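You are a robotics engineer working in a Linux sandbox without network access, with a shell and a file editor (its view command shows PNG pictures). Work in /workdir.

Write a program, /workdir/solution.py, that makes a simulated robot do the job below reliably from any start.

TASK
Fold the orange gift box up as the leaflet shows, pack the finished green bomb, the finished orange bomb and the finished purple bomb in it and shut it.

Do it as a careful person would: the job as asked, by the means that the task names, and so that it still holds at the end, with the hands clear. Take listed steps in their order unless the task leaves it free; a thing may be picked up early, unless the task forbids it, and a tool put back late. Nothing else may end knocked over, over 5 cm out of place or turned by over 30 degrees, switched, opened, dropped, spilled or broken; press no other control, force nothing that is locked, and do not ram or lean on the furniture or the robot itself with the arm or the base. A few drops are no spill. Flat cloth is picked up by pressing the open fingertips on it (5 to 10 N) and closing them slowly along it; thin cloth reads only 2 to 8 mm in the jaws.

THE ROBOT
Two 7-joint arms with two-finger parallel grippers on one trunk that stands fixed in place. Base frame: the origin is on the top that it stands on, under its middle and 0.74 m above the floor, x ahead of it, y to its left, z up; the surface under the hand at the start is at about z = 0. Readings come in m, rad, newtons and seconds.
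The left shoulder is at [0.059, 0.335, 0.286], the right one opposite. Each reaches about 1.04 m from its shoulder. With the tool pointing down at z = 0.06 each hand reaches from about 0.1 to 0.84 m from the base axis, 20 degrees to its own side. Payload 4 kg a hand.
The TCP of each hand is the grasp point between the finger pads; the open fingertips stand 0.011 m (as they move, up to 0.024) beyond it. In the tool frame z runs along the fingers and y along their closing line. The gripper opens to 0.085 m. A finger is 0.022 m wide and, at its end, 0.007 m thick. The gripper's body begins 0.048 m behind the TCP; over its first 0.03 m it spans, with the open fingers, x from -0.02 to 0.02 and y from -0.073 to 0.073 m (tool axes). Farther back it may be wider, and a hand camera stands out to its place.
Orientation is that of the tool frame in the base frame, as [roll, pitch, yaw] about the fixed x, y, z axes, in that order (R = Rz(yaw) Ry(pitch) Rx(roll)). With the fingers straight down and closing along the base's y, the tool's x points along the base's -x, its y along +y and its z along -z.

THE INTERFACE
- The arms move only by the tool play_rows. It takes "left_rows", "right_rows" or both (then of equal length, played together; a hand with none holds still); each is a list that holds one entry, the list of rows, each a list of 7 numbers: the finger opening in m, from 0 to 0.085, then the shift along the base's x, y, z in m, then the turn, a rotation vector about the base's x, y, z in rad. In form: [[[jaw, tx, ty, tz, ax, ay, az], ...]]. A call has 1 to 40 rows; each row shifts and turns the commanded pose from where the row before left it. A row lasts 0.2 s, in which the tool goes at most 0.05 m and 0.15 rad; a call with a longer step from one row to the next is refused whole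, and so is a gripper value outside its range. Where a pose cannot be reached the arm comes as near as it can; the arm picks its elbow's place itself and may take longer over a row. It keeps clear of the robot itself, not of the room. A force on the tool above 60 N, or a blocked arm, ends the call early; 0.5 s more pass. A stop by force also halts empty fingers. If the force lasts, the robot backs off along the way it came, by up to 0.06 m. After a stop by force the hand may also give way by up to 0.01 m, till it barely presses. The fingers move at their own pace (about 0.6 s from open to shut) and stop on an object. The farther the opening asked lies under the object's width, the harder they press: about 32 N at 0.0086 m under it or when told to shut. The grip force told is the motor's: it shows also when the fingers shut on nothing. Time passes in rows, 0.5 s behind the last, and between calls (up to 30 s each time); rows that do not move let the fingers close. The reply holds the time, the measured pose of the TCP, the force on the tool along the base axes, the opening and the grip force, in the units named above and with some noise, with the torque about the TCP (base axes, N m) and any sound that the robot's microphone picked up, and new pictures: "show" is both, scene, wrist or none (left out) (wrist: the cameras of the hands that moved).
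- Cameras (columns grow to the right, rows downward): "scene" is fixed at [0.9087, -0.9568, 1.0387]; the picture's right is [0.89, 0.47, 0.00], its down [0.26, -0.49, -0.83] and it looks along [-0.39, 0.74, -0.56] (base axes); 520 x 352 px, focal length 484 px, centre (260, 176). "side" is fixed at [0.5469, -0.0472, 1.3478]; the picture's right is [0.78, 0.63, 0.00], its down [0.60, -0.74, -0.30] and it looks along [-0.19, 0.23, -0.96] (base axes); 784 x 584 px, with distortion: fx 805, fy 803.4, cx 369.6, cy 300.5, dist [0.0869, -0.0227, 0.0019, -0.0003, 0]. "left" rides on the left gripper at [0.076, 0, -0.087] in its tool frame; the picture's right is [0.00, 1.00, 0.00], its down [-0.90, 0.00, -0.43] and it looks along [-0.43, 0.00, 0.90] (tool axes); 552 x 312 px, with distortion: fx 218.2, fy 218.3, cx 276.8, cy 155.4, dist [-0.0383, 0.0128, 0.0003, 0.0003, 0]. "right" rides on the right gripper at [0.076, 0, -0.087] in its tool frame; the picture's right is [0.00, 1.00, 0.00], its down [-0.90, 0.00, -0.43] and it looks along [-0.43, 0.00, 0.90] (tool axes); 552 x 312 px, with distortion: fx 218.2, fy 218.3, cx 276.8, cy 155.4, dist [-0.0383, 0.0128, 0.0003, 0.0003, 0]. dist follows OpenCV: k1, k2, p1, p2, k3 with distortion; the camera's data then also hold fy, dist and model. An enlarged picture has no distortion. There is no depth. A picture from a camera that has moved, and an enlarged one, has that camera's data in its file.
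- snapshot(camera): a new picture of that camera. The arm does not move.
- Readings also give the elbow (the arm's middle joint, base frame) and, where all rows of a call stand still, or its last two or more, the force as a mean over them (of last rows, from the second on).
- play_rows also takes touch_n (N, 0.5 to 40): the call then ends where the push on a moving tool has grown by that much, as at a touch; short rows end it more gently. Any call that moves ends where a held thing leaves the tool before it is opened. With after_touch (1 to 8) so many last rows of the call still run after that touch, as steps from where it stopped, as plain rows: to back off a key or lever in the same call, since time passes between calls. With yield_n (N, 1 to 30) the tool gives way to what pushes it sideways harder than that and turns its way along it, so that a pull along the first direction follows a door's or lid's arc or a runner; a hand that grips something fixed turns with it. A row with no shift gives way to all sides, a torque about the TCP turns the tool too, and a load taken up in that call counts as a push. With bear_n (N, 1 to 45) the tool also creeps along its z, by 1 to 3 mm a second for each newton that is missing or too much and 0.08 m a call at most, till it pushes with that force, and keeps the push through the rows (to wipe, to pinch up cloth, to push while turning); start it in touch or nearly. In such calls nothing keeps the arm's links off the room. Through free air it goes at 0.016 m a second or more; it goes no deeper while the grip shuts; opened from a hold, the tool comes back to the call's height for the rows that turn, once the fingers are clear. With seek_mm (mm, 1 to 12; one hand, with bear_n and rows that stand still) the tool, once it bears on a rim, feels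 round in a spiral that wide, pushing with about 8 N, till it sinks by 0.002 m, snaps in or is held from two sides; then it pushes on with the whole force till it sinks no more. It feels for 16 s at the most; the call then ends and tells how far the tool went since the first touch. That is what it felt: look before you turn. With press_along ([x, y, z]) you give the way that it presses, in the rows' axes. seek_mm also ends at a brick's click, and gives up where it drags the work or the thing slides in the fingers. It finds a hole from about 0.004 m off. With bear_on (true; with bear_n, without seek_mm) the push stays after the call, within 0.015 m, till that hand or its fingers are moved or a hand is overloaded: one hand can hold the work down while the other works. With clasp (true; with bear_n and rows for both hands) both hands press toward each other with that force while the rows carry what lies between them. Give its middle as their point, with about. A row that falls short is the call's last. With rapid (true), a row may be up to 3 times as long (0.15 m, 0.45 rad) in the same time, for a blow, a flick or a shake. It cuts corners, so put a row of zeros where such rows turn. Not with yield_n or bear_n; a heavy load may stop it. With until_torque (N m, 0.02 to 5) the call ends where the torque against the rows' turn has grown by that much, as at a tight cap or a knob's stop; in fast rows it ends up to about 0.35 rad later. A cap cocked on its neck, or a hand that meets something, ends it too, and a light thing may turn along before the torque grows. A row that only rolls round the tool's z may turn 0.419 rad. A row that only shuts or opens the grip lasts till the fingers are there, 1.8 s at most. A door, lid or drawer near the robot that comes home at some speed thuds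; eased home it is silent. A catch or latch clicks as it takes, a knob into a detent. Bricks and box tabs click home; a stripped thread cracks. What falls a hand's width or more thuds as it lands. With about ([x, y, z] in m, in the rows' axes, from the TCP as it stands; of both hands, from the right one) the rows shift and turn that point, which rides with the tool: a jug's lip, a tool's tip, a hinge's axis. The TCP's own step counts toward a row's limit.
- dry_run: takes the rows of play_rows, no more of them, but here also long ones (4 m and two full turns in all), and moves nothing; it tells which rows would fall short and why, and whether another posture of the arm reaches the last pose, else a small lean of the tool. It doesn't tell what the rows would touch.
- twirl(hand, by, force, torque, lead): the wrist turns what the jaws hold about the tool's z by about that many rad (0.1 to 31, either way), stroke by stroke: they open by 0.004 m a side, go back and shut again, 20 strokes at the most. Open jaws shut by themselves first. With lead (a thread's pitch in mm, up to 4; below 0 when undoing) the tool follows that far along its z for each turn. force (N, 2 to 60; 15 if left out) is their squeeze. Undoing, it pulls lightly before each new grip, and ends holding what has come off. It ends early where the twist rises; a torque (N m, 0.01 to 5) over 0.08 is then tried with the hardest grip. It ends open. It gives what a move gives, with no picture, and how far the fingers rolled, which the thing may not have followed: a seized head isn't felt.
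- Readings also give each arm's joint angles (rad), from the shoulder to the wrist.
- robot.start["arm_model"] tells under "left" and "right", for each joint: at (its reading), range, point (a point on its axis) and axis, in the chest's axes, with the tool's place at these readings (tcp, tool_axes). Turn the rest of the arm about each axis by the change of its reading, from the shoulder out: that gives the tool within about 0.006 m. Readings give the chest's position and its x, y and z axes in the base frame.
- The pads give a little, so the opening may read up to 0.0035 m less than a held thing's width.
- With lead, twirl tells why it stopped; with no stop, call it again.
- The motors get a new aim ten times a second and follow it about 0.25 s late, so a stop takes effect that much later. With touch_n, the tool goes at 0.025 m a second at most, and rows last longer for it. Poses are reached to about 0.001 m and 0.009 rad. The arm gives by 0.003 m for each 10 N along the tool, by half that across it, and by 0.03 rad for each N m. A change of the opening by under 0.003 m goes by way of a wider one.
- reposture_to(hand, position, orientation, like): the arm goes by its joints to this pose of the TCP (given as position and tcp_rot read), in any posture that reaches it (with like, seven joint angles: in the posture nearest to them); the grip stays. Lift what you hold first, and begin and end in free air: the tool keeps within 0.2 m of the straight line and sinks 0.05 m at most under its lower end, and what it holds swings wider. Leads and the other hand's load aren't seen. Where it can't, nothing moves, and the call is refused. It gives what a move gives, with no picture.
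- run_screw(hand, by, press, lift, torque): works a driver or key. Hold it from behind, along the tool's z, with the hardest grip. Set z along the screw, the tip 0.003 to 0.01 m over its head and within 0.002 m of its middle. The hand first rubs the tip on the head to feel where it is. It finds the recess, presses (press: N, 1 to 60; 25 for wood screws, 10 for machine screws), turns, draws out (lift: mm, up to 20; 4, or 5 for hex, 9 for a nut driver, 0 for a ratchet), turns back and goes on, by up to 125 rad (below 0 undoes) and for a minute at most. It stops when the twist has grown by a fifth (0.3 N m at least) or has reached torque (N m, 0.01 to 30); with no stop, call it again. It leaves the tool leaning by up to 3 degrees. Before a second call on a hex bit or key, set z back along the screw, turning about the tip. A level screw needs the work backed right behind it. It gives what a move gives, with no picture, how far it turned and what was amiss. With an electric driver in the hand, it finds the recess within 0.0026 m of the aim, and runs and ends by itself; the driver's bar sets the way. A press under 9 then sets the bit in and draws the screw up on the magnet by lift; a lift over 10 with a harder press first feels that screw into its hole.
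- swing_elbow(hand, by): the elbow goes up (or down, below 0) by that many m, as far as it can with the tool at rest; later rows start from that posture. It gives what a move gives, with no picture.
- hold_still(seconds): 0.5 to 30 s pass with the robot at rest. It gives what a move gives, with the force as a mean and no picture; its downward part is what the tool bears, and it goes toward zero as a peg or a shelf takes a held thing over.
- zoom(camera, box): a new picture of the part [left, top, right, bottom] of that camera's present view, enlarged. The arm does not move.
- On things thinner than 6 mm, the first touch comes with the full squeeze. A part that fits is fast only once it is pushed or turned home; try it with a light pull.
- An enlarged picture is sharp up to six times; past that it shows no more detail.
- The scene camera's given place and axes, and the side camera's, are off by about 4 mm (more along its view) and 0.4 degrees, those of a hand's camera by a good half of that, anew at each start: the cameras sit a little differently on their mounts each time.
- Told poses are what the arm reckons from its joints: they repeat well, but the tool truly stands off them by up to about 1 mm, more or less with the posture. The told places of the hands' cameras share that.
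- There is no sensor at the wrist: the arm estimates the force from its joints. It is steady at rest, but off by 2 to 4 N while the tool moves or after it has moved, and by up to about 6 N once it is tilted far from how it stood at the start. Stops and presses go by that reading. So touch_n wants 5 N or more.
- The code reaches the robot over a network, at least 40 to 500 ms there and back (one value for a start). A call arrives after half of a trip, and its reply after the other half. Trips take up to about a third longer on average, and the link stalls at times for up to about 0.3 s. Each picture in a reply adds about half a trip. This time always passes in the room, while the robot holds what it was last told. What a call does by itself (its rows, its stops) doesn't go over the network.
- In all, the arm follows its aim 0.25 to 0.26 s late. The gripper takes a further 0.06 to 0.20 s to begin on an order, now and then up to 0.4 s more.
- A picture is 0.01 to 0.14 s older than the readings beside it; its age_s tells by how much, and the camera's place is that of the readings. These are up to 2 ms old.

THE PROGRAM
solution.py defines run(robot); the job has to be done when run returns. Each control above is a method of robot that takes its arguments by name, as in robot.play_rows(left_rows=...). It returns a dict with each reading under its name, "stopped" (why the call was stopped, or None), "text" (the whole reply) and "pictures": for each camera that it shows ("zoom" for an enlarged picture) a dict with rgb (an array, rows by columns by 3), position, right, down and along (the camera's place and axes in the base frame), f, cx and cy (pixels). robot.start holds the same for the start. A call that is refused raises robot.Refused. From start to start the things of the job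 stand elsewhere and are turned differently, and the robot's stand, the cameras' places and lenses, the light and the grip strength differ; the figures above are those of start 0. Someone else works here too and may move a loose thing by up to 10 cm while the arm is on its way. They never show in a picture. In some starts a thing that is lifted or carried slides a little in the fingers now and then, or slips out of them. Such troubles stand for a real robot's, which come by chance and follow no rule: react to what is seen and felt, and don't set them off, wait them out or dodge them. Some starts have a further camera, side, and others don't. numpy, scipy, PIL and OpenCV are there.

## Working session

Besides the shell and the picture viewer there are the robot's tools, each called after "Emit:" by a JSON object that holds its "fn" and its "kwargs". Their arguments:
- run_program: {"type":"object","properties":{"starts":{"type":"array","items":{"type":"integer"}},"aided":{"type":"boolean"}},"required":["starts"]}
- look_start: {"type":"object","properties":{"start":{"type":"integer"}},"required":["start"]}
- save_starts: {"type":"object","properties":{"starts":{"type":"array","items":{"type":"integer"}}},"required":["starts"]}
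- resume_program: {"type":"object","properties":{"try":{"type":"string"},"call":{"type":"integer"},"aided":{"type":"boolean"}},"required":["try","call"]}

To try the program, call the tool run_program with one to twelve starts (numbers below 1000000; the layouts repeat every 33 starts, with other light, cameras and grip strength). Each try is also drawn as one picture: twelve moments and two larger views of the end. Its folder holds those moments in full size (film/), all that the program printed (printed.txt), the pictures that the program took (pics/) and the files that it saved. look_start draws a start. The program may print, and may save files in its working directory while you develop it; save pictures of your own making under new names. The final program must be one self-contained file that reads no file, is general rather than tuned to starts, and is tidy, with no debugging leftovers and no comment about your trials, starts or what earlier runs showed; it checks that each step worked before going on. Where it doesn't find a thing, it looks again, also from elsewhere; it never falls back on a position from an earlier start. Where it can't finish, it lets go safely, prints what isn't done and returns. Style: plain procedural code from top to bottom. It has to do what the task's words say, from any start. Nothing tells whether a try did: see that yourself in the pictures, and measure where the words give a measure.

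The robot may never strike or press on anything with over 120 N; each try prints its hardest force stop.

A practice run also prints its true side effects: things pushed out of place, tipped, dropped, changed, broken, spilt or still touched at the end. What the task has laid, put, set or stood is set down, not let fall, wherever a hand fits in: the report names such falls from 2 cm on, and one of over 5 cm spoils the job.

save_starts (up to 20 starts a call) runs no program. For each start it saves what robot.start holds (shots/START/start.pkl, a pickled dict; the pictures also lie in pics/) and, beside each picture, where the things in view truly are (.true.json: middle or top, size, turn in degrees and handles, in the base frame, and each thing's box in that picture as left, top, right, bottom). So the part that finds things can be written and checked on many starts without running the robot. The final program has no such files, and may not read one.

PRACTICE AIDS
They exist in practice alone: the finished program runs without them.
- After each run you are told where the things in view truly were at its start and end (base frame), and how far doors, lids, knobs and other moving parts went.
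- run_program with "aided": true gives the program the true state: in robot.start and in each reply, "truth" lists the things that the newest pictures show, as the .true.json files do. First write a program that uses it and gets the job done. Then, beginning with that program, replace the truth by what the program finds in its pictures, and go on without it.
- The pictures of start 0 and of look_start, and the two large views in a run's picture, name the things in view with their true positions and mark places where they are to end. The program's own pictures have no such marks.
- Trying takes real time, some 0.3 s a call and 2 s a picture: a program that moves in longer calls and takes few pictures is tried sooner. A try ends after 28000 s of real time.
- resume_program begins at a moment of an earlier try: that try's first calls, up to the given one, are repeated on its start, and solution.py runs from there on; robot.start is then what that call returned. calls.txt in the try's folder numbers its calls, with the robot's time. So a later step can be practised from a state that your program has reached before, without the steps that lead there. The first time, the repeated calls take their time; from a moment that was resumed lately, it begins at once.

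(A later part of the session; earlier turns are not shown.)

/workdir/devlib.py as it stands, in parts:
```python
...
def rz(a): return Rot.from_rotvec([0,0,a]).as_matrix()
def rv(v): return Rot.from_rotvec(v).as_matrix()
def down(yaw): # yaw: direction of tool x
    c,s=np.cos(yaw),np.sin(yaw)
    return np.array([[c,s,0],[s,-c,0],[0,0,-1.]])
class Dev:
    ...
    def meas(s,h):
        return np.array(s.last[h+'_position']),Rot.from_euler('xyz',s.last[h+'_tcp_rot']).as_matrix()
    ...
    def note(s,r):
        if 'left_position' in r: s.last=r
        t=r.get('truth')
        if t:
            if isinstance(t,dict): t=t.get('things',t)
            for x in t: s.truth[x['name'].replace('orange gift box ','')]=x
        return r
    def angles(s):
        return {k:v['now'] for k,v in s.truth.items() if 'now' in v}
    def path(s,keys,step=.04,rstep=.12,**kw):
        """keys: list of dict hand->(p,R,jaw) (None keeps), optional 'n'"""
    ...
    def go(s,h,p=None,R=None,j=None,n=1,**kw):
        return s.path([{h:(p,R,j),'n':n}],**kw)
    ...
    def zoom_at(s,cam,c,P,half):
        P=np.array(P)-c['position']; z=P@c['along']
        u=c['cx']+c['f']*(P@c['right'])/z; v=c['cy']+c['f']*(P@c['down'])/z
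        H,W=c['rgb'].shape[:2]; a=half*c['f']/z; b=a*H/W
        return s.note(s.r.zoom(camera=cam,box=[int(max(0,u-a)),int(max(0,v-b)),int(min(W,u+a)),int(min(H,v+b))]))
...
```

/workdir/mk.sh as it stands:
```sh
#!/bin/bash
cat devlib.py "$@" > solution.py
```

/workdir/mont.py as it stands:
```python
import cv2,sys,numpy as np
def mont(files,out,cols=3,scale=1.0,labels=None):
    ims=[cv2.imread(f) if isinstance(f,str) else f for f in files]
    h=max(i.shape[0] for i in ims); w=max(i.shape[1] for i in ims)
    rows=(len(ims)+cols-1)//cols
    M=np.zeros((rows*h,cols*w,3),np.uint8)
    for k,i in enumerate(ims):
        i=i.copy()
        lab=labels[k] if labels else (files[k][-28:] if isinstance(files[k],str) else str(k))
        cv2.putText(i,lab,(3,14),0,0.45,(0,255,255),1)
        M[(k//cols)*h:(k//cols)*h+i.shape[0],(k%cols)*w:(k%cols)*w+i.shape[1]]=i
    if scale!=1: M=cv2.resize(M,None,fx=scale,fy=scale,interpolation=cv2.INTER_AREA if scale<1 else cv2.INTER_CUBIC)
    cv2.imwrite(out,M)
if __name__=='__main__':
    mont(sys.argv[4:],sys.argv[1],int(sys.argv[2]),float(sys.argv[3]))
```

Emit:
{"fn": "run_program", "kwargs": {"starts": [5], "aided": true}}

```text
start 5: the program ran to its end; ended at 15 s after 15 calls; force stops 0; side effects: none; picture: runs/004_start5/film.png
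truly, at the start (base frame, m): orange gift box middle [0.339, 0.11, 0.001], turned 88.0 degrees; finished green bomb middle [0.333, 0.518, 0.038], turned 78.0 degrees; orange gift box inside top [0.335, 0.11, 0.003], turned 88.0 degrees; finished orange bomb middle [0.249, 0.551, 0.038], turned 56.0 degrees; finished purple bomb middle [0.166, 0.584, 0.038], turned 73.0 degrees; orange gift box front wall middle [0.424, 0.106, 0.001], turned to 0.0 degrees (shut 90.0, open 0.0); orange gift box left front ear middle [0.418, -0.021, 0.001], turned to -0.0 degrees (shut 90.0, open 0.0); orange gift box left outer wall middle [0.333, -0.032, 0.001], turned to -0.0 degrees (shut 90.0, open 0.0); orange gift box left wall top middle [0.332, -0.069, 0.001], turned to -0.0 degrees (shut 90.0, open 0.0); orange gift box back wall middle [0.254, 0.113, 0.001], turned to -0.0 degrees (shut 90.0, open 0.0); orange gift box left back ear middle [0.25, -0.014, 0.001], turned to 0.0 degrees (shut 90.0, open 0.0); orange gift box left inner wall middle [0.33, -0.105, 0.001], turned to -0.0 degrees (shut 90.0, open 0.0); orange gift box right front ear middle [0.428, 0.233, 0.001], turned to -0.0 degrees (shut 90.0, open 0.0); orange gift box right outer wall middle [0.345, 0.251, 0.001], turned to -0.0 degrees (shut 90.0, open 0.0); orange gift box lid middle [0.17, 0.116, 0.001], turned to -0.0 degrees (shut 90.0, open 0.0); gift board middle [0.249, 0.551, 0.006], turned 68.0 degrees
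truly, at the end (base frame, m): orange gift box middle [0.339, 0.11, 0.001], turned 88.0 degrees; finished green bomb middle [0.333, 0.518, 0.038], turned 78.0 degrees; orange gift box inside top [0.335, 0.11, 0.003], turned 88.0 degrees; finished orange bomb middle [0.249, 0.551, 0.038], turned 56.0 degrees; finished purple bomb middle [0.166, 0.584, 0.038], turned 73.0 degrees; orange gift box left outer wall middle [0.333, -0.032, 0.001], turned to -0.0 degrees (shut 90.0, open 0.0); orange gift box left wall top middle [0.332, -0.069, 0.001], turned to -0.0 degrees (shut 90.0, open 0.0); orange gift box left front ear middle [0.418, -0.021, 0.001], turned to -0.0 degrees (shut 90.0, open 0.0); orange gift box left back ear middle [0.25, -0.014, 0.001], turned to 0.0 degrees (shut 90.0, open 0.0); orange gift box left inner wall middle [0.33, -0.105, 0.001], turned to -0.0 degrees (shut 90.0, open 0.0); orange gift box front wall middle [0.424, 0.106, 0.001], turned to 0.0 degrees (shut 90.0, open 0.0); orange gift box back wall middle [0.254, 0.113, 0.001], turned to -0.0 degrees (shut 90.0, open 0.0); orange gift box left lid wing middle [0.165, -0.006, 0.001], turned to 0.0 degrees (shut 90.0, open 0.0); orange gift box lid middle [0.17, 0.116, 0.001], turned to -0.0 degrees (shut 90.0, open 0.0); orange gift box right front ear middle [0.428, 0.233, 0.001], turned to -0.0 degrees (shut 90.0, open 0.0); orange gift box right outer wall middle [0.345, 0.251, 0.001], turned to -0.0 degrees (shut 90.0, open 0.0)
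truly, parts that move: orange gift box front wall turns from 90 (shut) to 0 (open) degrees: 0 at the start, 0 to 0 on the way, 0 at the end; orange gift box left front ear turns from 90 (shut) to 0 (open) degrees: -0 at the start, -0 to -0 on the way, -0 at the end; orange gift box left outer wall turns from 90 (shut) to 0 (open) degrees: -0 at the start, -0 to -0 on the way, -0 at the end; orange gift box left wall top turns from 90 (shut) to 0 (open) degrees: -0 at the start, -0 to -0 on the way, -0 at the end; orange gift box back wall turns from 90 (shut) to 0 (open) degrees: -0 at the start, -0 to -0 on the way, -0 at the end; orange gift box left back ear turns from 90 (shut) to 0 (open) degrees: 0 at the start, 0 to 0 on the way, 0 at the end; orange gift box left inner wall turns from 90 (shut) to 0 (open) degrees: -0 at the start, -0 to -0 on the way, -0 at the end; orange gift box right front ear turns from 90 (shut) to 0 (open) degrees: -0 at the start, -0 to -0 on the way, -0 at the end
.0, 'tilt': 0, 'foot_top_z': [0.012, 0.064]}, {'name': 'finished purple bomb', 'centre': [0.166, 0.584, 0.038], 'size': [0.056, 0.056, 0.052], 'yaw': 73.0, 'tilt': 0, 'foot_top_z': [0.012, 0.064]}, {'name': 'orange gift box left outer wall', 'centre': [0.333, -0.032, 0.001], 'moves': 'turns', 'axis': [-1.0, 0.04, 0.0], 'pivot': [0.335, 0.003, 0.001], 'now': -0.0, 'shut_open': [90.0, 0.0]}, {'name': 'orange gift box left wall top', 'centre': [0.332, -0.069, 0.001], 'moves': 'turns', 'axis': [-1.0, 0.04, 0.0], 'pivot': [0.332, -0.066, 0.001], 'now': -0.0, 'shut_open': [90.0, 0.0]}, {'name': 'orange gift box left front ear', 'centre': [0.418, -0.021, 0.001], 'handles': [[0.413, -0.037, 0.001]], 'moves': 'turns', 'axis': [-1.0, 0.04, 0.0], 'pivot': [0.421, 0.002, 0.001], 'now': -0.0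, 'shut_open': [90.0, 0.0]}, {'name': 'orange gift box left back ear', 'centre': [0.25, -0.014, 0.001], 'handles': [[0.253, -0.03, 0.001]], 'moves': 'turns', 'axis': [-1.0, 0.04, 0.0], 'pivot': [0.249, 0.009, 0.001], 'now': 0.0, 'shut_open': [90.0, 0.0]}, {'name': 'orange gift box left inner wall', 'centre': [0.33, -0.105, 0.001], 'handles': [[0.329, -0.131, 0.001]], 'moves': 'turns', 'axis': [-1.0, 0.04, 0.0], 'pivot': [0.332, -0.072, 0.001], 'now': -0.0, 'shut_open': [90.0, 0.0]}, {'name': 'orange gift box front wall', 'centre': [0.424, 0.106, 0.001], 'moves': 'turns', 'axis': [-0.04, -1.0, 0.0], 'pivot': [0.39, 0.107, 0.001], 'now': 0.0, 'shut_open': [90.0, 0.0]}, {'name': 'orange gift box back wall', 'centre': [0.254, 0.113, 0.001], 'moves': 'turns', 'axis': [0.04, 1.0, 0.0], 'pivot': [0.288, 0.112, 0.001], 'now': -0.0, 'shut_open': [90.0, 0.0]}, {'name': 'orange gift box left lid wing', 'centre': [0.165, -0.006, 0.001], 'handles': [[0.155, -0.032, 0.001]], 'moves': 'turns', 'axis': [-1.0, 0.04, 0.0], 'pivot': [0.167, 0.019, 0.001], 'now': 0.0, 'shut_open': [90.0, 0.0]}, {'name': 'orange gift box lid', 'centre': [0.17, 0.116, 0.001], 'moves': 'turns', 'axis': [0.04, 1.0, 0.0], 'pivot': [0.22, 0.114, 0.001], 'now': -0.0, 'shut_open': [90.0, 0.0]}, {'name': 'orange gift box right front ear', 'centre': [0.428, 0.233, 0.001], 'handles': [[0.425, 0.25, 0.001]], 'moves': 'turns', 'axis': [1.0, -0.04, 0.0], 'pivot': [0.429, 0.21, 0.001], 'now': -0.0, 'shut_open': [90.0, 0.0]}, {'name': 'orange gift box right outer wall', 'centre': [0.345, 0.251, 0.001], 'moves': 'turns', 'axis': [1.0, -0.04, 0.0], 'pivot': [0.344, 0.217, 0.001], 'now': -0.0, 'shut_open': [90.0, 0.0]}], 'pictures': {}}
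```

```bash
cd /workdir; cut -c1-600 runs/004_start5/printed.txt | grep -v '^truth' | head -70; ls runs/004_start5/pics/*.png;  python3 mont.py v/a.png 3 0.85 runs/004_start5/pics/*zoom*.png
```

```text
<class 'list'> ['orange gift box', 'finished green bomb', 'inside', 'finished orange bomb', 'finished purple bomb', 'front wall', 'left front ear', 'left outer wall', 'left wall top', 'back wall', 'left back ear', 'left inner wall', 'right front ear', 'right outer wall', 'lid', 'gift board']
clock: 3.5
left_position: [0.349, 0.6204, 0.3502]
left_tcp_rot: [-3.142, 0.0, 3.141]
left_contact_force: [2.4, -0.8, -0.8]
left_moment: [0.14, 0.25, 0.16]
left_finger_gap: 0.0853
left_grip_force: 0.2
left_joint angles: [-0.354, 0.248, 0.579, 1.466, -0.136, 1.468, -2.208]
left_elbow: [0.158, 0.3728, 0.6932]
right_position: [0.299, -0.4001, 0.349]
right_tcp_rot: [3.138, -0.001, 3.142]
right_contact_force: [0.9, -0.6, 0.9]
right_moment: [-0.02, -0.01, -0.02]
right_finger_gap: 0.0853
right_grip_force: 0.0
right_joint angles: [0.901, -0.314, 0.867, 1.878, 0.236, 1.475, 3.06]
right_elbow: [-0.0119, -0.4331, 0.6873]
left joints allow a turn about the tool's z of: [5.411, -0.873]
right joints allow a turn about the tool's z of: [6.283, -1.047]
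chest position: [0.0, 0.0002, 0.2857]
chest axes: [[1.0, 0.0, 0.0], [0.0, 1.0, 0.0], [0.0, 0.0, 1.0]]
dict_keys(['stopped', 'text', 'clock', 'left_position', 'left_tcp_rot', 'left_contact_force', 'left_moment', 'left_finger_gap', 'left_grip_force', 'left_joint angles', 'left_elbow', 'right_position', 'right_tcp_rot', 'right_contact_force', 'right_moment', 'right_finger_gap', 'right_grip_force', 'right_joint angles', 'right_elbow', "left joints allow a turn about the tool's z of", "right joints allow a turn about the tool's z of", 'chest position', 'chest axes', 'truth', 'pictures'])
5.142301082611084
taken dict_keys(['stopped', 'text', 'taken', 'truth', 'pictures'])
{"orange gift box": {"name": "orange gift box", "centre": [0.339, 0.11, 0.001], "size": [0.214, 0.102, 0.002], "yaw": 88.0, "tilt": 0, "foot_top_z": [0.0, 0.003]}, "finished green bomb": {"name": "finished green bomb", "centre": [0.333, 0.518, 0.038], "size": [0.056, 0.056, 0.052], "yaw": 78.0, "tilt": 0, "foot_top_z": [0.012, 0.064]}, "inside": {"name": "orange gift box inside", "top": [0.335, 0.11, 0.003], "size": [0.172, 0.076], "yaw": 88.0}, "finished orange bomb": {"name": "finished orange bomb", "centre": [0.249, 0.551, 0.038], "size": [0.056, 0.056, 0.052], "yaw": 56.0, "tilt": 0, "foot
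t=12.2 p=[0.3581 0.1096 0.2498] err=[-0.9 -0.4 -1.2] F=[0.3, 1.2, 0.1] gap=0.0853 grip=0.1
t=14.3 p=[ 0.3381 -0.0112  0.0999] err=[-0.9 -1.2 -1.1] F=[-0.2, 2.4, -0.2] gap=0.0 grip=19.8
clock: 14.3
left_position: [0.3493, 0.6201, 0.3501]
left_tcp_rot: [-3.142, 0.0, 3.141]
left_contact_force: [2.0, 0.1, 1.2]
left_moment: [0.06, 0.31, 0.06]
left_finger_gap: 0.0853
left_grip_force: 0.0
left_joint angles: [-0.354, 0.248, 0.579, 1.466, -0.136, 1.468, -2.208]
left_elbow: [0.158, 0.3728, 0.6932]
right_position: [0.3381, -0.0112, 0.0999]
right_tcp_rot: [-3.14, -0.003, 3.14]
right_contact_force: [-0.2, 2.4, -0.2]
right_moment: [-0.34, -0.19, 0.01]
right_finger_gap: 0.0
right_grip_force: 19.8
right_joint angles: [1.173, 0.569, 0.464, 1.894, -0.36, 0.764, 2.632]
right_elbow: [0.1539, -0.121, 0.6391]
right joints allow a turn about the tool's z of: [6.283, -1.745]
chest position: [0.0, 0.0002, 0.2857]
chest axes: [[1.0, 0.0, 0.0], [0.0, 1.0, 0.0], [0.0, 0.0, 1.0]]
{'stopped': None, 'text': 'right hand would fall short: row 2, 3 (row 2: joint 6 at its end (1 is at the shoulder); short by 0.0 m and 1.833 rad; no clear posture reaches the last pose from here; it does with the tool turned by [0.122, 0.14, 0.489] rad about the base axes)', 'right hand would fall short': 'row 2, 3 (row 2: joint 6 at its end (1 is at the shoulder); short by 0.0 m and 1.833 rad; no clear posture reaches the last pose from here; it does with the tool turned by [0.122, 0.14, 0.489] rad about the base axes)', 'truth': [{'name': 'orange gift box', 'centre': [0.339, 0.11, 0.001], 's
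runs/004_start5/pics/000_left.png
runs/004_start5/pics/000_right.png
runs/004_start5/pics/000_scene.png
runs/004_start5/pics/000_side.png
runs/004_start5/pics/002_side.png
runs/004_start5/pics/003_zoom.png
runs/004_start5/pics/004_zoom.png
runs/004_start5/pics/005_zoom.png
runs/004_start5/pics/007_zoom.png
runs/004_start5/pics/008_zoom.png
runs/004_start5/pics/009_zoom.png
runs/004_start5/pics/010_zoom.png
runs/004_start5/pics/011_zoom.png
runs/004_start5/pics/012_zoom.png
runs/004_start5/pics/013_zoom.png
runs/004_start5/pics/014_right.png
runs/004_start5/pics/016_right.png
```

View /workdir/v/a.png

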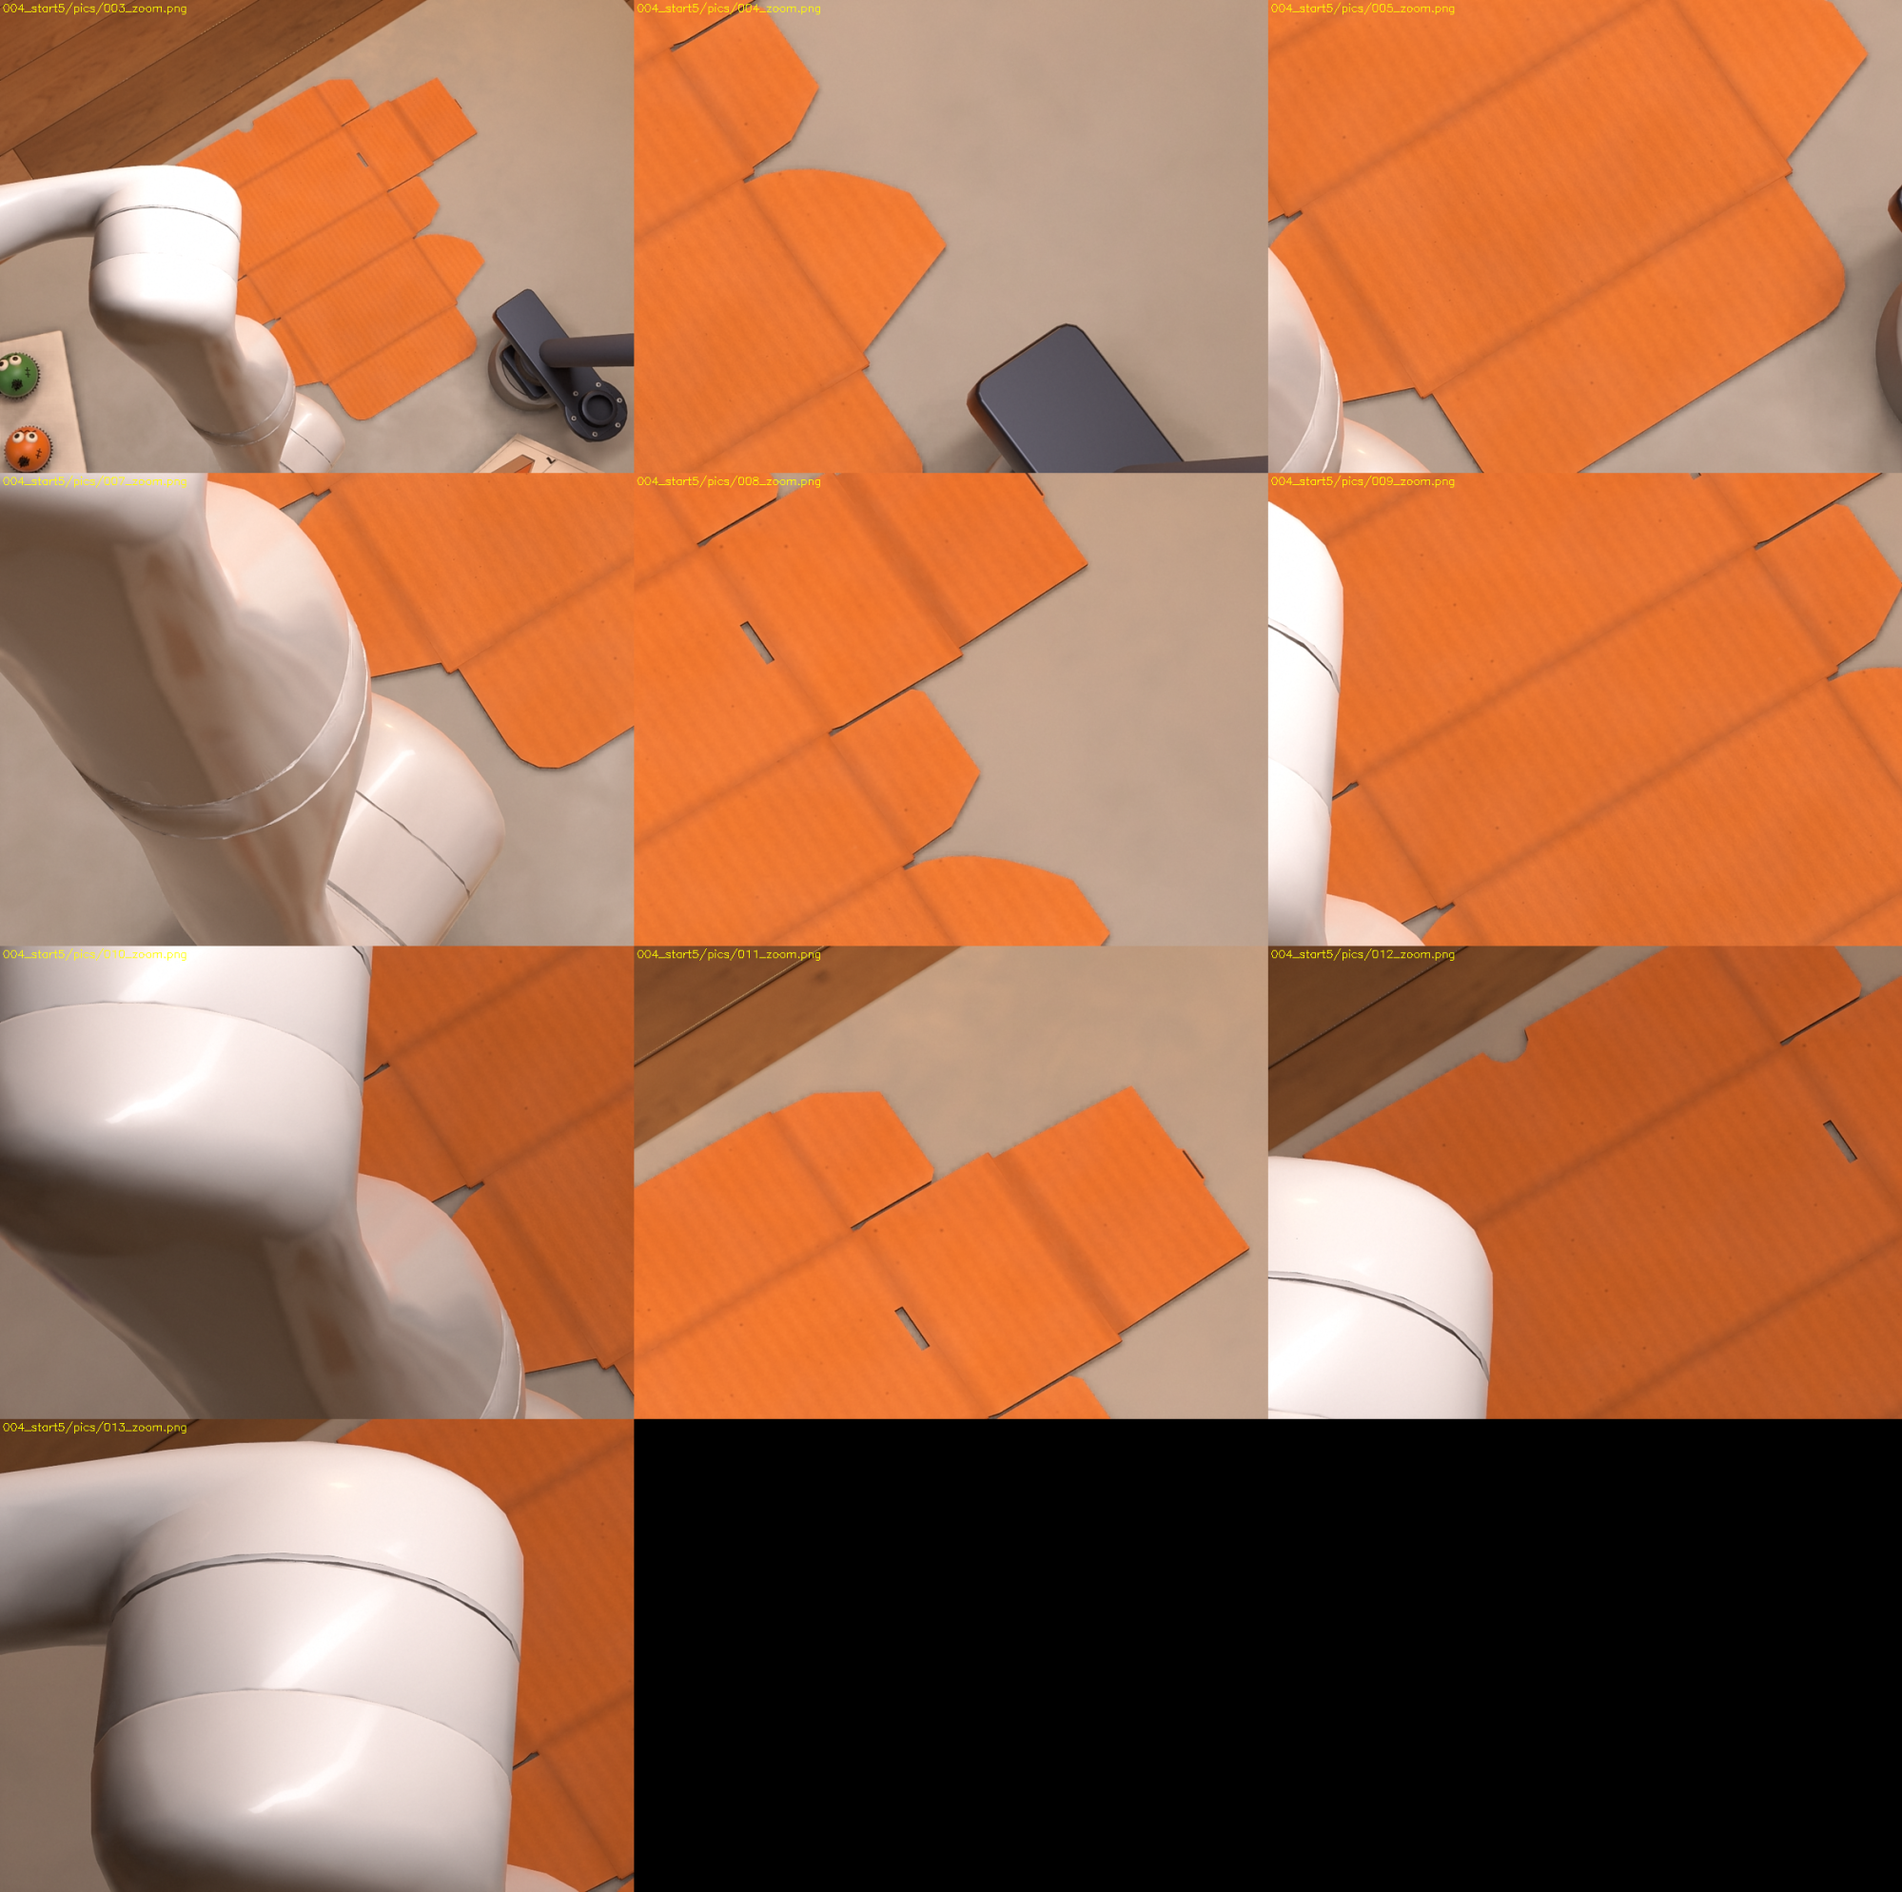

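```bash
cd /workdir; cat > vis.py <<'E'
import numpy as np, cv2, json, glob
def load(f):
    c=json.load(open(f.replace('.png','.json')))
    for k in ('position','right','down','along'): c[k]=np.array(c[k])
    c['rgb']=cv2.imread(f)[:,:,::-1].copy(); return c
def proj(c,P):
    P=np.asarray(P)-c['position']; z=P@c['along']
    x=P@c['right']/z; y=P@c['down']/z
    if 'dist' in c:
        k1,k2,p1,p2,k3=c['dist']; r=x*x+y*y; s=1+k1*r+k2*r*r+k3*r**3
        x,y=x*s+2*p1*x*y+p2*(r+2*x*x),y*s+p1*(r+2*y*y)+2*p2*x*y
    return np.stack([c['cx']+c['f']*x,c['cy']+c.get('fy',c['f'])*y],-1)
def rect(c,o,yaw,xr,yr,res,z=0.0025):
    X,Y=np.meshgrid(np.arange(xr[0],xr[1],res),np.arange(yr[1],yr[0],-res))
    cs,sn=np.cos(yaw),np.sin(yaw)
    P=np.stack([o[0]+cs*X-sn*Y,o[1]+sn*X+cs*Y,np.full_like(X,z)],-1)
    uv=proj(c,P).astype(np.float32)-.5
    return cv2.remap(c['rgb'],uv[...,0],uv[...,1],cv2.INTER_CUBIC)
E
cat > t.py <<'E'
from vis import *
fs=[f'runs/004_start5/pics/{k:03d}_zoom.png' for k in (3,4,5,8,9,11,12)]
xr=(-.27,.06); yr=(-.135,.29); res=.00025
M=None
for f in fs:
    im=rect(load(f),(.339,.110),np.radians(87.8),xr,yr,res)
    m=cv2.erode((im.sum(2)>0).astype(np.uint8),np.ones((7,7)))>0
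    if M is None: M=im
    else: M[m]=im[m]
M=M[:,:,::-1].copy(); cv2.imwrite('v/rect_raw.png',M)
for x in np.arange(-.26,.06,.02):
    u=int(round((x-xr[0])/res)); cv2.line(M,(u,0),(u,M.shape[0]),(255,200,0),1); cv2.putText(M,f'{x*1000:.0f}',(u+2,14),0,.5,(0,0,0),1)
for y in np.arange(-.12,.29,.02):
    v=int(round((yr[1]-y)/res)); cv2.line(M,(0,v),(M.shape[1],v),(255,200,0),1); cv2.putText(M,f'{y*1000:.0f}',(2,v-2),0,.5,(0,0,0),1)
cv2.imwrite('v/a.png',M)
E
python3 t.py
```

```text
(no output)
```

View /workdir/v/a.png

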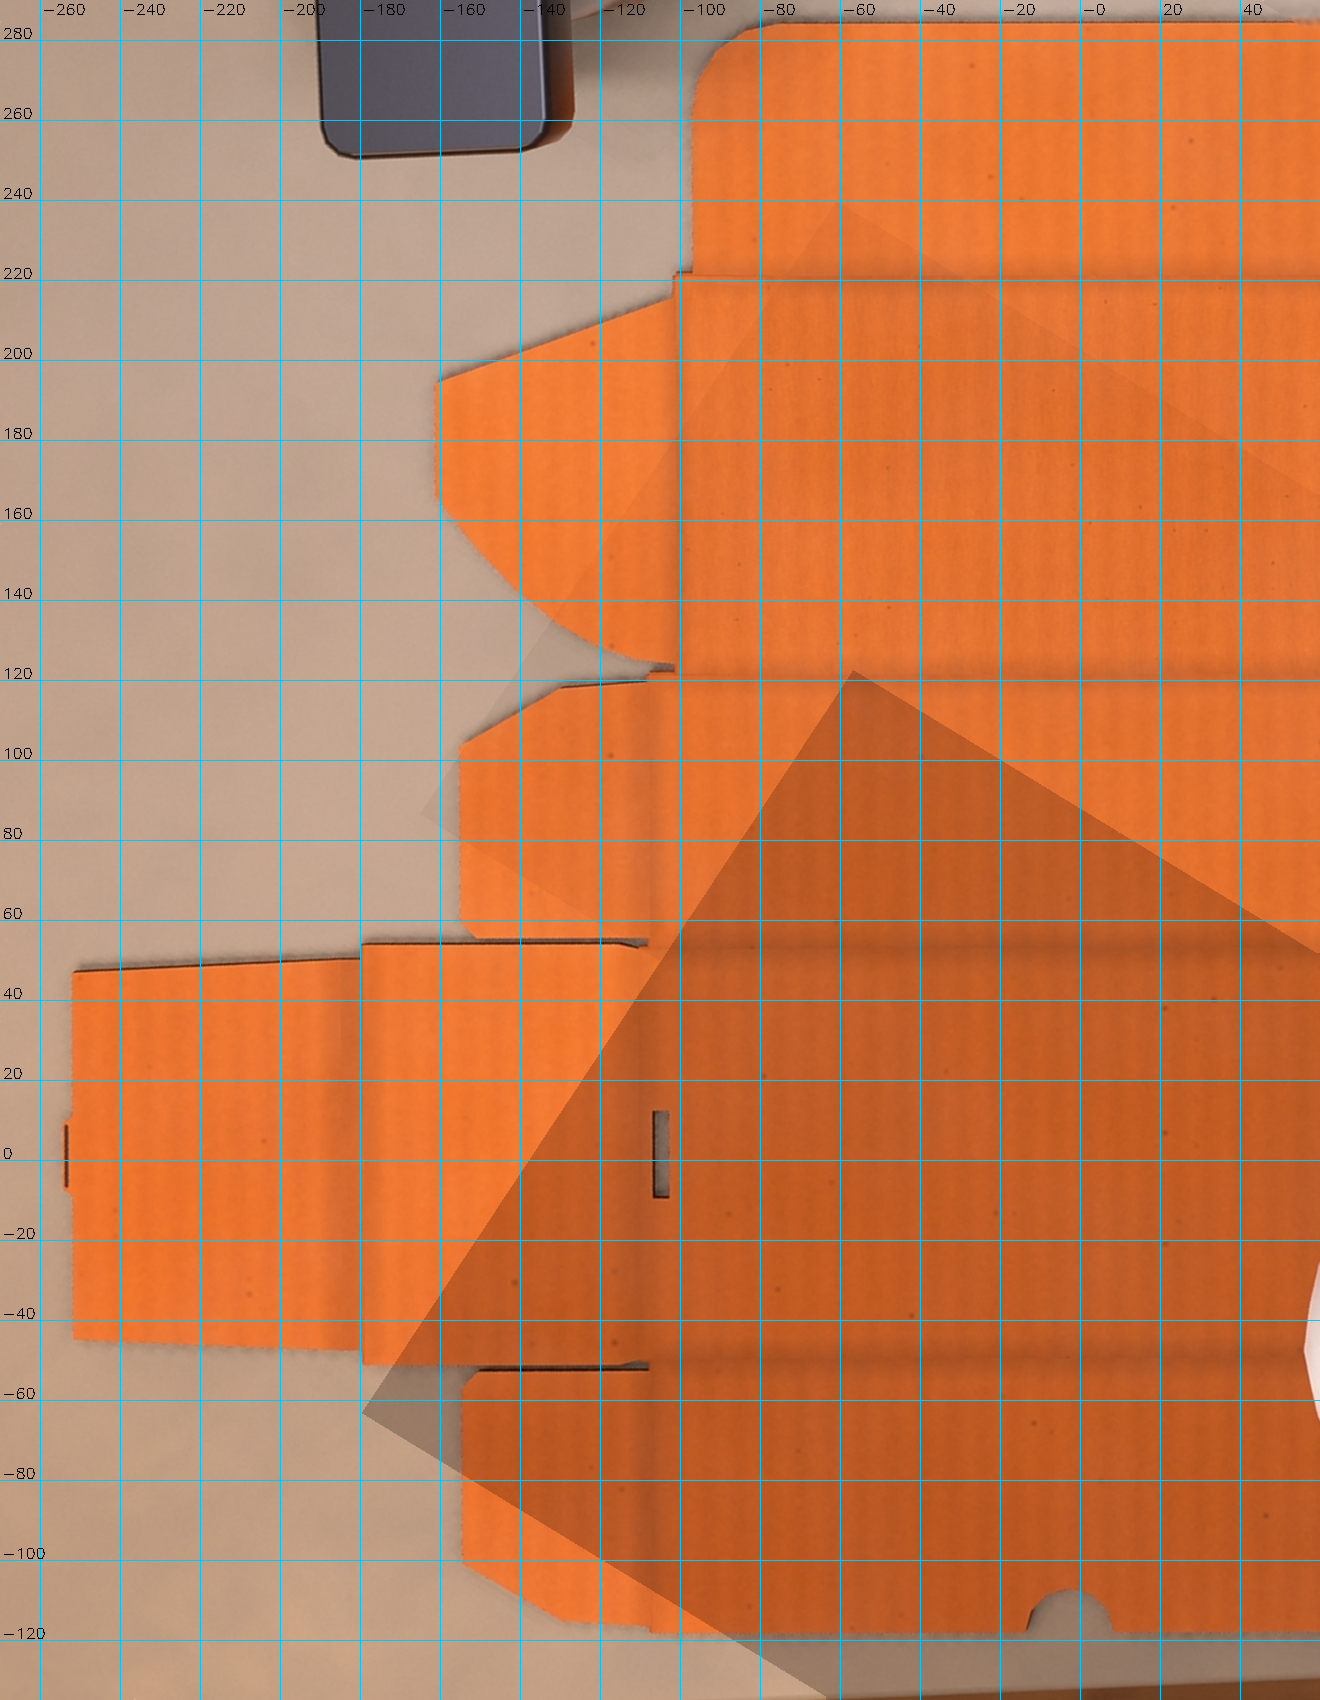

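```bash
cd /workdir; cat > t.py <<'E'
import json,glob,numpy as np,collections
S=[]
for s in range(33):
    d={}
    for f in glob.glob(f'shots/{s}/pics/*.true.json'):
        for t in json.load(open(f))['things']:
            if 'box' in t['name']: d[t['name'].replace('orange gift box','').strip()]=t
    pts={}
    for k,t in d.items():
        for a in ('centre','pivot','top'):
            if a in t: pts[k+':'+a]=np.array(t[a][:2])
        if 'handles' in t: pts[k+':h']=np.array(t['handles'][0][:2])
    S.append([pts,np.array(d['']['centre'][:2]),np.radians(d['']['yaw'])])
R=lambda a:np.array([[np.cos(a),-np.sin(a)],[np.sin(a),np.cos(a)]])
for it in range(10):
    M=collections.defaultdict(list)
    for pts,o,a in S:
        for k,p in pts.items(): M[k].append(R(a).T@(p-o))
    m={k:np.mean(v,0) for k,v in M.items()}
    for e in S:
        A=np.array([m[k] for k in e[0]]);B=np.array(list(e[0].values()))
        H=(A-A.mean(0)).T@(B-B.mean(0)); e[2]=np.arctan2(H[0,1]-H[1,0],H[0,0]+H[1,1]); e[1]=B.mean(0)-R(e[2])@A.mean(0)
for k in sorted(m): print(k,(m[k]*1000).round(1),len(M[k]))
json.dump([[*e[1],e[2]] for e in S],open('true_poses.json','w'))
print(S[5][1:])
E
python3 t.py; python3 mont.py v/a.png 2 1.5 runs/004_start5/pics/01[46]_right.png
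```

```text
:centre [ 0.3 -0.2] 33
back wall:centre [ 0.3 85.3] 30
back wall:pivot [ 0.3 51. ] 30
box leaflet:centre [ 69.4 435.7] 2
front wall:centre [ -0.1 -85.2] 31
front wall:pivot [ -0.1 -51.3] 31
inside:top [0.3 3.8] 33
left back ear:centre [-126.5   84. ] 17
left back ear:h [-143.3   80.3] 17
left back ear:pivot [-103.9   86.2] 17
left front ear:centre [-127.   -83.7] 30
left front ear:h [-143.5  -80. ] 30
left front ear:pivot [-104.2  -86. ] 30
left inner wall:centre [-214.7    0.3] 15
left inner wall:h [-240.9    0.5] 15
left inner wall:pivot [-181.3    0.4] 15
left lid wing:centre [-121.3  170.5] 5
left lid wing:h [-147.9  180.1] 5
left lid wing:pivot [-96.1 169.6] 5
left outer wall:centre [-141.5    0.3] 28
left outer wall:pivot [-106.9    0.2] 28
left wall top:centre [-178.5    0.3] 25
left wall top:pivot [-175.5    0.3] 25
lid:centre [ -0.2 169.1] 8
lid:pivot [1.000e-01 1.192e+02] 8
right back ear:centre [126.9  84. ] 19
right back ear:h [143.7  80.2] 19
right back ear:pivot [104.3  86.1] 19
right front ear:centre [126.5 -84.4] 30
right front ear:h [143.2 -80.6] 30
right front ear:pivot [103.9 -86.4] 30
right inner wall:centre [214.9  -0.8] 21
right inner wall:h [241.   -0.7] 21
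right inner wall:pivot [181.4  -0.6] 21
right lid wing:centre [121.9 170.2] 6
right lid wing:h [148.7 179.6] 6
right lid wing:pivot [ 96.4 169.1] 6
right outer wall:centre [141.5  -0.4] 28
right outer wall:pivot [107.1  -0.4] 28
right wall top:centre [178.6  -0.5] 24
right wall top:pivot [175.5  -0.6] 24
tuck flap:centre [ -3.3 249.1] 3
tuck flap:h [ -4.4 272.3] 3
tuck flap:pivot [ -2.6 218.1] 3
[array([0.33896951, 0.10953412]), np.float64(1.5320990262564151)]
```

View /workdir/v/a.png

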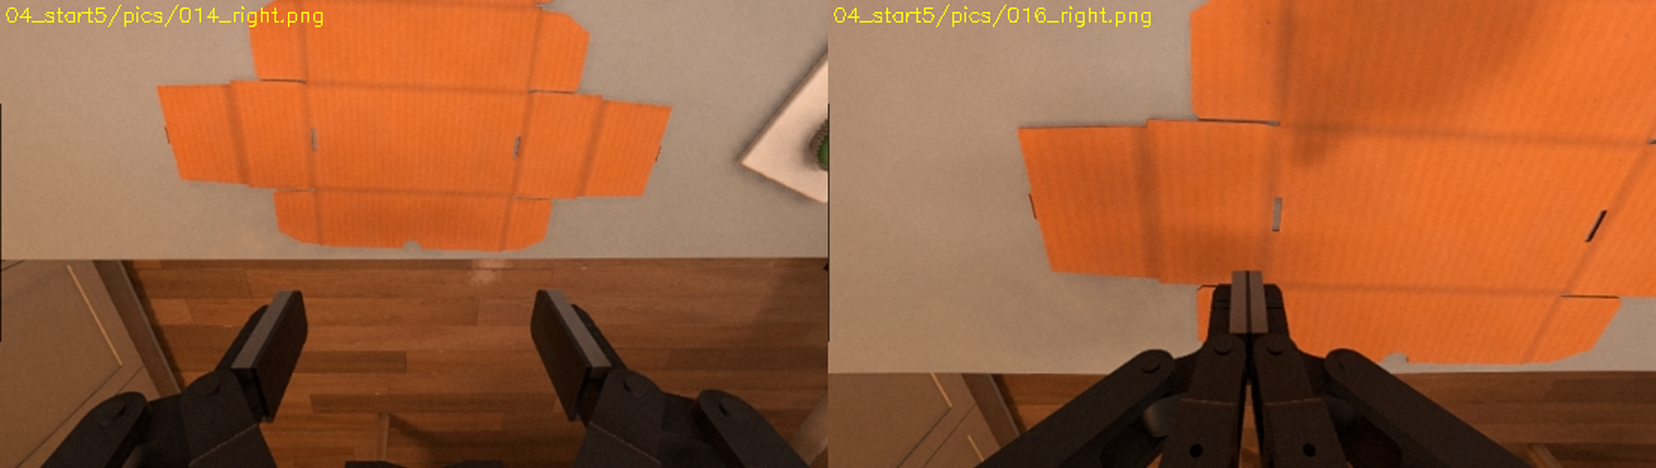

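```bash
cd /workdir; cat >> devlib.py <<'E'
class Box:
    def __init__(s,x,y,yaw): s.o=np.array([x,y,0.]); s.yaw=yaw; s.R=rz(yaw)
    def P(s,X,Y,Z): return s.o+s.R@np.array([X,Y,Z])/1000
    def inv(s,p): return s.R.T@(np.array(p)-s.o)*1000
    def ori(s,yaw,tx=0,ty=0):
        "tool x towards yaw (deg, box frame); hand body leans to +X by tx and to +Y by ty degrees"
        return s.R@rv(np.radians([-ty,tx,0]))@down(np.radians(yaw))
    def tip(s,X,Y,Z,R,j=0.,ext=.024): return (s.P(X,Y,Z)-R[:,2]*ext,R,j)
def brief(d,names=None):
    a=d.angles(); b=d.truth['orange gift box']
    ab=lambda k:''.join(w[0] for w in k.split()).upper()
    return f"box {b['centre']} {b['yaw']} t{b['tilt']} "+' '.join(f'{ab(k)}={v:.0f}' for k,v in sorted(a.items()) if abs(v)>.5)
E
cat > e2.py <<'E'
def run(robot):
    d=Dev(robot); b=Box(.344,-.185,np.radians(91))
    tp=lambda h:b.inv(d.meas(h)[0]+d.meas(h)[1][:,2]*.024).round(1)
    def rep(t,h='right'): print(t,tp(h),'cmd',b.inv(d.p[h]+d.R[h][:,2]*.024).round(1),d.last[h+'_contact_force'],brief(d))
    cs=robot.start['pictures']['scene']
    RL=b.ori(90,15,0); RR=b.ori(90,-0,0)
    d.path([{'left':b.tip(90,0,150,RL),'right':b.tip(-70,-135,150,RR)},{'left':b.tip(70,0,15,RL),'right':b.tip(-70,-135,15,RR)}])
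    d.path([{'left':b.tip(70,0,-10,RL),'step':.002}],touch_n=6); rep('touchL','left')
    d.note(robot.play_rows(left_rows=[[[0]*7]*5],bear_n=20,bear_on=True)); rep('bear','left'); print(d.last['text'][:200])
    d.path([{'right':b.tip(-70,-135,-10,RR),'step':.002}],touch_n=6); rep('touchR')
    d.go('right',n=3); rep('still')
    z0=tp('right')[2]
    d.path([{'right':b.tip(-70,-135,z0+3,RR)},{'right':b.tip(-70,-133,z0+.3,RR),'n':2}]); rep('hover')
    for y in (-131,-130,-129,-128):
        d.path([{'right':b.tip(-70,y,z0+.3,RR),'n':2}]); rep('push')
    for a in (3,6,10,15,20,25,30):
        r=66; d.path([{'right':b.tip(-70,-51-11-r*np.cos(np.radians(a)),z0+.3+r*np.sin(np.radians(a)),RR),'n':2}]); rep(f'arc{a}')
        if a in (10,30): d.zoom_at('scene',cs,b.P(-30,-80,30),.15); rep('pic')
E
./mk.sh e2.py
```

```text
(no output)
```

Emit:
{"fn": "run_program", "kwargs": {"starts": [7], "aided": true}}

```text
start 7: the program ran to its end; ended at 22 s after 19 calls; force stops 0; side effects: giftbox is still touched; picture: runs/005_start7/film.png
truly, at the start (base frame, m): orange gift box middle [0.344, -0.185, 0.001], turned 91.0 degrees; finished green bomb middle [0.198, 0.213, 0.038], turned -178.0 degrees; orange gift box inside top [0.34, -0.185, 0.003], turned 91.0 degrees; finished orange bomb middle [0.185, 0.124, 0.038], turned 160.0 degrees; finished purple bomb middle [0.173, 0.035, 0.038], turned 177.0 degrees; orange gift box front wall middle [0.429, -0.184, 0.001], turned to 0.0 degrees (shut 90.0, open 0.0); orange gift box left front ear middle [0.429, -0.311, 0.001], turned to -0.0 degrees (shut 90.0, open 0.0); orange gift box left outer wall middle [0.346, -0.327, 0.001], turned to -0.0 degrees (shut 90.0, open 0.0); orange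 gift box back wall middle [0.258, -0.187, 0.001], turned to -0.0 degrees (shut 90.0, open 0.0); orange gift box right front ear middle [0.426, -0.057, 0.001], turned to -0.0 degrees (shut 90.0, open 0.0); orange gift box left wall top middle [0.346, -0.364, 0.001], turned to -0.0 degrees (shut 90.0, open 0.0); orange gift box left back ear middle [0.262, -0.313, 0.001], turned to 0.0 degrees (shut 90.0, open 0.0); orange gift box right outer wall middle [0.342, -0.044, 0.001], turned to -0.0 degrees (shut 90.0, open 0.0); orange gift box right inner wall middle [0.341, 0.029, 0.001], turned to -0.0 degrees (shut 90.0, open 0.0); orange gift box left inner wall middle [0.347, -0.4, 0.001], turned to -0.0 degrees (shut 90.0, open 0.0); orange gift box right wall top middle [0.341, -0.007, 0.001], turned to -0.0 degrees (shut 90.0, open 0.0)
truly, at the end (base frame, m): orange gift box middle [0.343, -0.188, 0.001], turned 90.0 degrees; finished green bomb middle [0.198, 0.213, 0.038], turned -178.0 degrees; orange gift box inside top [0.339, -0.188, 0.003], turned 90.0 degrees; finished orange bomb middle [0.185, 0.124, 0.038], turned 160.0 degrees; finished purple bomb middle [0.173, 0.035, 0.038], turned 177.0 degrees; orange gift box right outer wall middle [0.343, -0.046, 0.001], turned to 0.0 degrees (shut 90.0, open 0.0); orange gift box left front ear middle [0.427, -0.315, 0.002], turned to 0.0 degrees (shut 90.0, open 0.0); orange gift box front wall middle [0.429, -0.188, 0.002], turned to 0.5 degrees (shut 90.0, open 0.0); orange gift box right back ear middle [0.259, -0.061, 0.001], turned to 0.0 degrees (shut 90.0, open 0.0); orange gift box right front ear middle [0.427, -0.061, 0.002], turned to 0.0 degrees (shut 90.0, open 0.0); orange gift box right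 wall top middle [0.343, -0.009, 0.001], turned to -0.0 degrees (shut 90.0, open 0.0); orange gift box back wall middle [0.258, -0.188, 0.001], turned to 0.0 degrees (shut 90.0, open 0.0); orange gift box right inner wall middle [0.343, 0.027, 0.001], turned to -0.0 degrees (shut 90.0, open 0.0); orange gift box left outer wall middle [0.344, -0.33, 0.001], turned to 0.0 degrees (shut 90.0, open 0.0); orange gift box left wall top middle [0.344, -0.367, 0.001], turned to -0.0 degrees (shut 90.0, open 0.0); orange gift box right lid wing middle [0.174, -0.065, 0.001], turned to 0.0 degrees (shut 90.0, open 0.0)
truly, parts that move: orange gift box front wall turns from 90 (shut) to 0 (open) degrees: 0 at the start, 0 to 4.5 on the way, 0.5 at the end; orange gift box left front ear turns from 90 (shut) to 0 (open) degrees: -0 at the start, -0 to -0 on the way, 0 at the end; orange gift box left outer wall turns from 90 (shut) to 0 (open) degrees: -0 at the start, -0 to -0 on the way, 0 at the end; orange gift box back wall turns from 90 (shut) to 0 (open) degrees: -0 at the start, -0 to -0 on the way, 0 at the end; orange gift box right front ear turns from 90 (shut) to 0 (open) degrees: -0 at the start, -0 to -0 on the way, 0 at the end; orange gift box left wall top turns from 90 (shut) to 0 (open) degrees: -0 at the start, -0 to -0 on the way, -0 at the end; orange gift box left back ear turns from 90 (shut) to 0 (open) degrees: 0 at the start, 0 to 0 on the way, 0 at the end; orange gift box right outer wall turns from 90 (shut) to 0 (open) degrees: -0 at the start, -0 to -0 on the way, 0 at the end
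STOP stopped in row 9 (left hand): the force on the tool changed by as much as was asked; the commanded pose now lies on the row's line, as far along as the tool got
touchL [70.   0.1  4. ] cmd [70.   0.1  4. ] [-1.1, 2.6, 3.1] box [0.344, -0.186, 0.001] 91.0 t0 
bear [68.3 -0.8  3. ] cmd [70.   0.1  4. ] [-3.0, 7.6, 18.5] box [0.345, -0.187, 0.001] 91.0 t0 
clock: 6.7
left_position: [0.3435, -0.1105, 0.0262]
left_tcp_rot: [-2.881, 0.003, -3.128]
left_contact_force: [-3.0, 7.6, 18.5]
left_mean force: [-2.61, 6.76, 15.77]
left_still pressing with: 20
left_
STOP stopped in row 11 (right hand): the force on the tool changed by as much as was asked; the commanded pose now lies on the row's line, as far along as the tool got
touchR [ -69.6 -134.9   -0.5] cmd [ -69.6 -134.9   -0.5] [0.0, 0.2, 1.0] box [0.345, -0.187, 0.001] 91.0 t0 
still [ -69.8 -134.9   -0.5] cmd [ -69.6 -134.9   -0.5] [-0.3, 0.2, 0.4] box [0.345, -0.187, 0.001] 91.0 t0 
hover [ -70.3 -133.3   -0.4] cmd [ -70.  -133.    -0.2] [0.9, -0.5, 1.5] box [0.345, -0.187, 0.001] 91.0 t0 
push [ -70.2 -131.3   -0.3] cmd [ -70.  -131.    -0.2] [1.4, -0.2, 0.7] box [0.345, -0.187, 0.001] 91.0 t0 
push [ -70.1 -130.7    0.3] cmd [ -70.  -130.    -0.2] [2.0, 0.2, -0.6] box [0.345, -0.187, 0.001] 91.0 t0 
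push [ -70.2 -130.6    0.4] cmd [ -70.  -129.    -0.2] [3.9, -1.4, -0.7] box [0.345, -0.187, 0.001] 91.0 t0 
push [ -71.  -129.7    0.6] cmd [ -70.  -128.    -0.2] [3.6, -1.2, -0.9] box [0.344, -0.188, 0.001] 90.0 t0 
arc3 [ -71.  -129.5    3.2] cmd [ -70.  -127.9    3.3] [3.9, -2.7, -1.5] box [0.344, -0.188, 0.001] 90.0 t0 FW=2
arc6 [ -71.  -128.4    6.6] cmd [ -70.  -127.6    6.7] [1.0, -1.8, -2.0] box [0.343, -0.188, 0.001] 90.0 t0 FW=4
arc10 [ -70.1 -127.    11.4] cmd [ -70.  -127.    11.3] [-1.0, -0.9, -1.7] box [0.343, -0.188, 0.001] 90.0 t0 
pic [ -70.1 -127.    11.4] cmd [ -70.  -127.    11.3] [-1.0, -0.9, -1.7] box [0.343, -0.188, 0.001] 90.0 t0 
arc15 [ -70.  -125.5   16.8] cmd [ -70.  -125.8   16.9] [0.3, 0.3, -2.4] box [0.343, -0.188, 0.001] 90.0 t0 
arc20 [ -70.2 -124.    22. ] cmd [ -70.  -124.    22.4] [0.2, -0.3, -1.1] box [0.343, -0.188, 0.001] 90.0 t0 
arc25 [ -70.  -121.6   27.4] cmd [ -70.  -121.8   27.7] [0.7, -1.6, -1.8] box [0.343, -0.188, 0.001] 90.0 t0 
arc30 [ -70.  -119.6   33.2] cmd [ -70.  -119.2   32.8] [0.6, -1.5, -0.7] box [0.343, -0.188, 0.001] 90.0 t0 
pic [ -70.  -119.6   33.2] cmd [ -70.  -119.2   32.8] [0.6, -1.5, -0.7] box [0.343, -0.188, 0.001] 90.0 t0
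```

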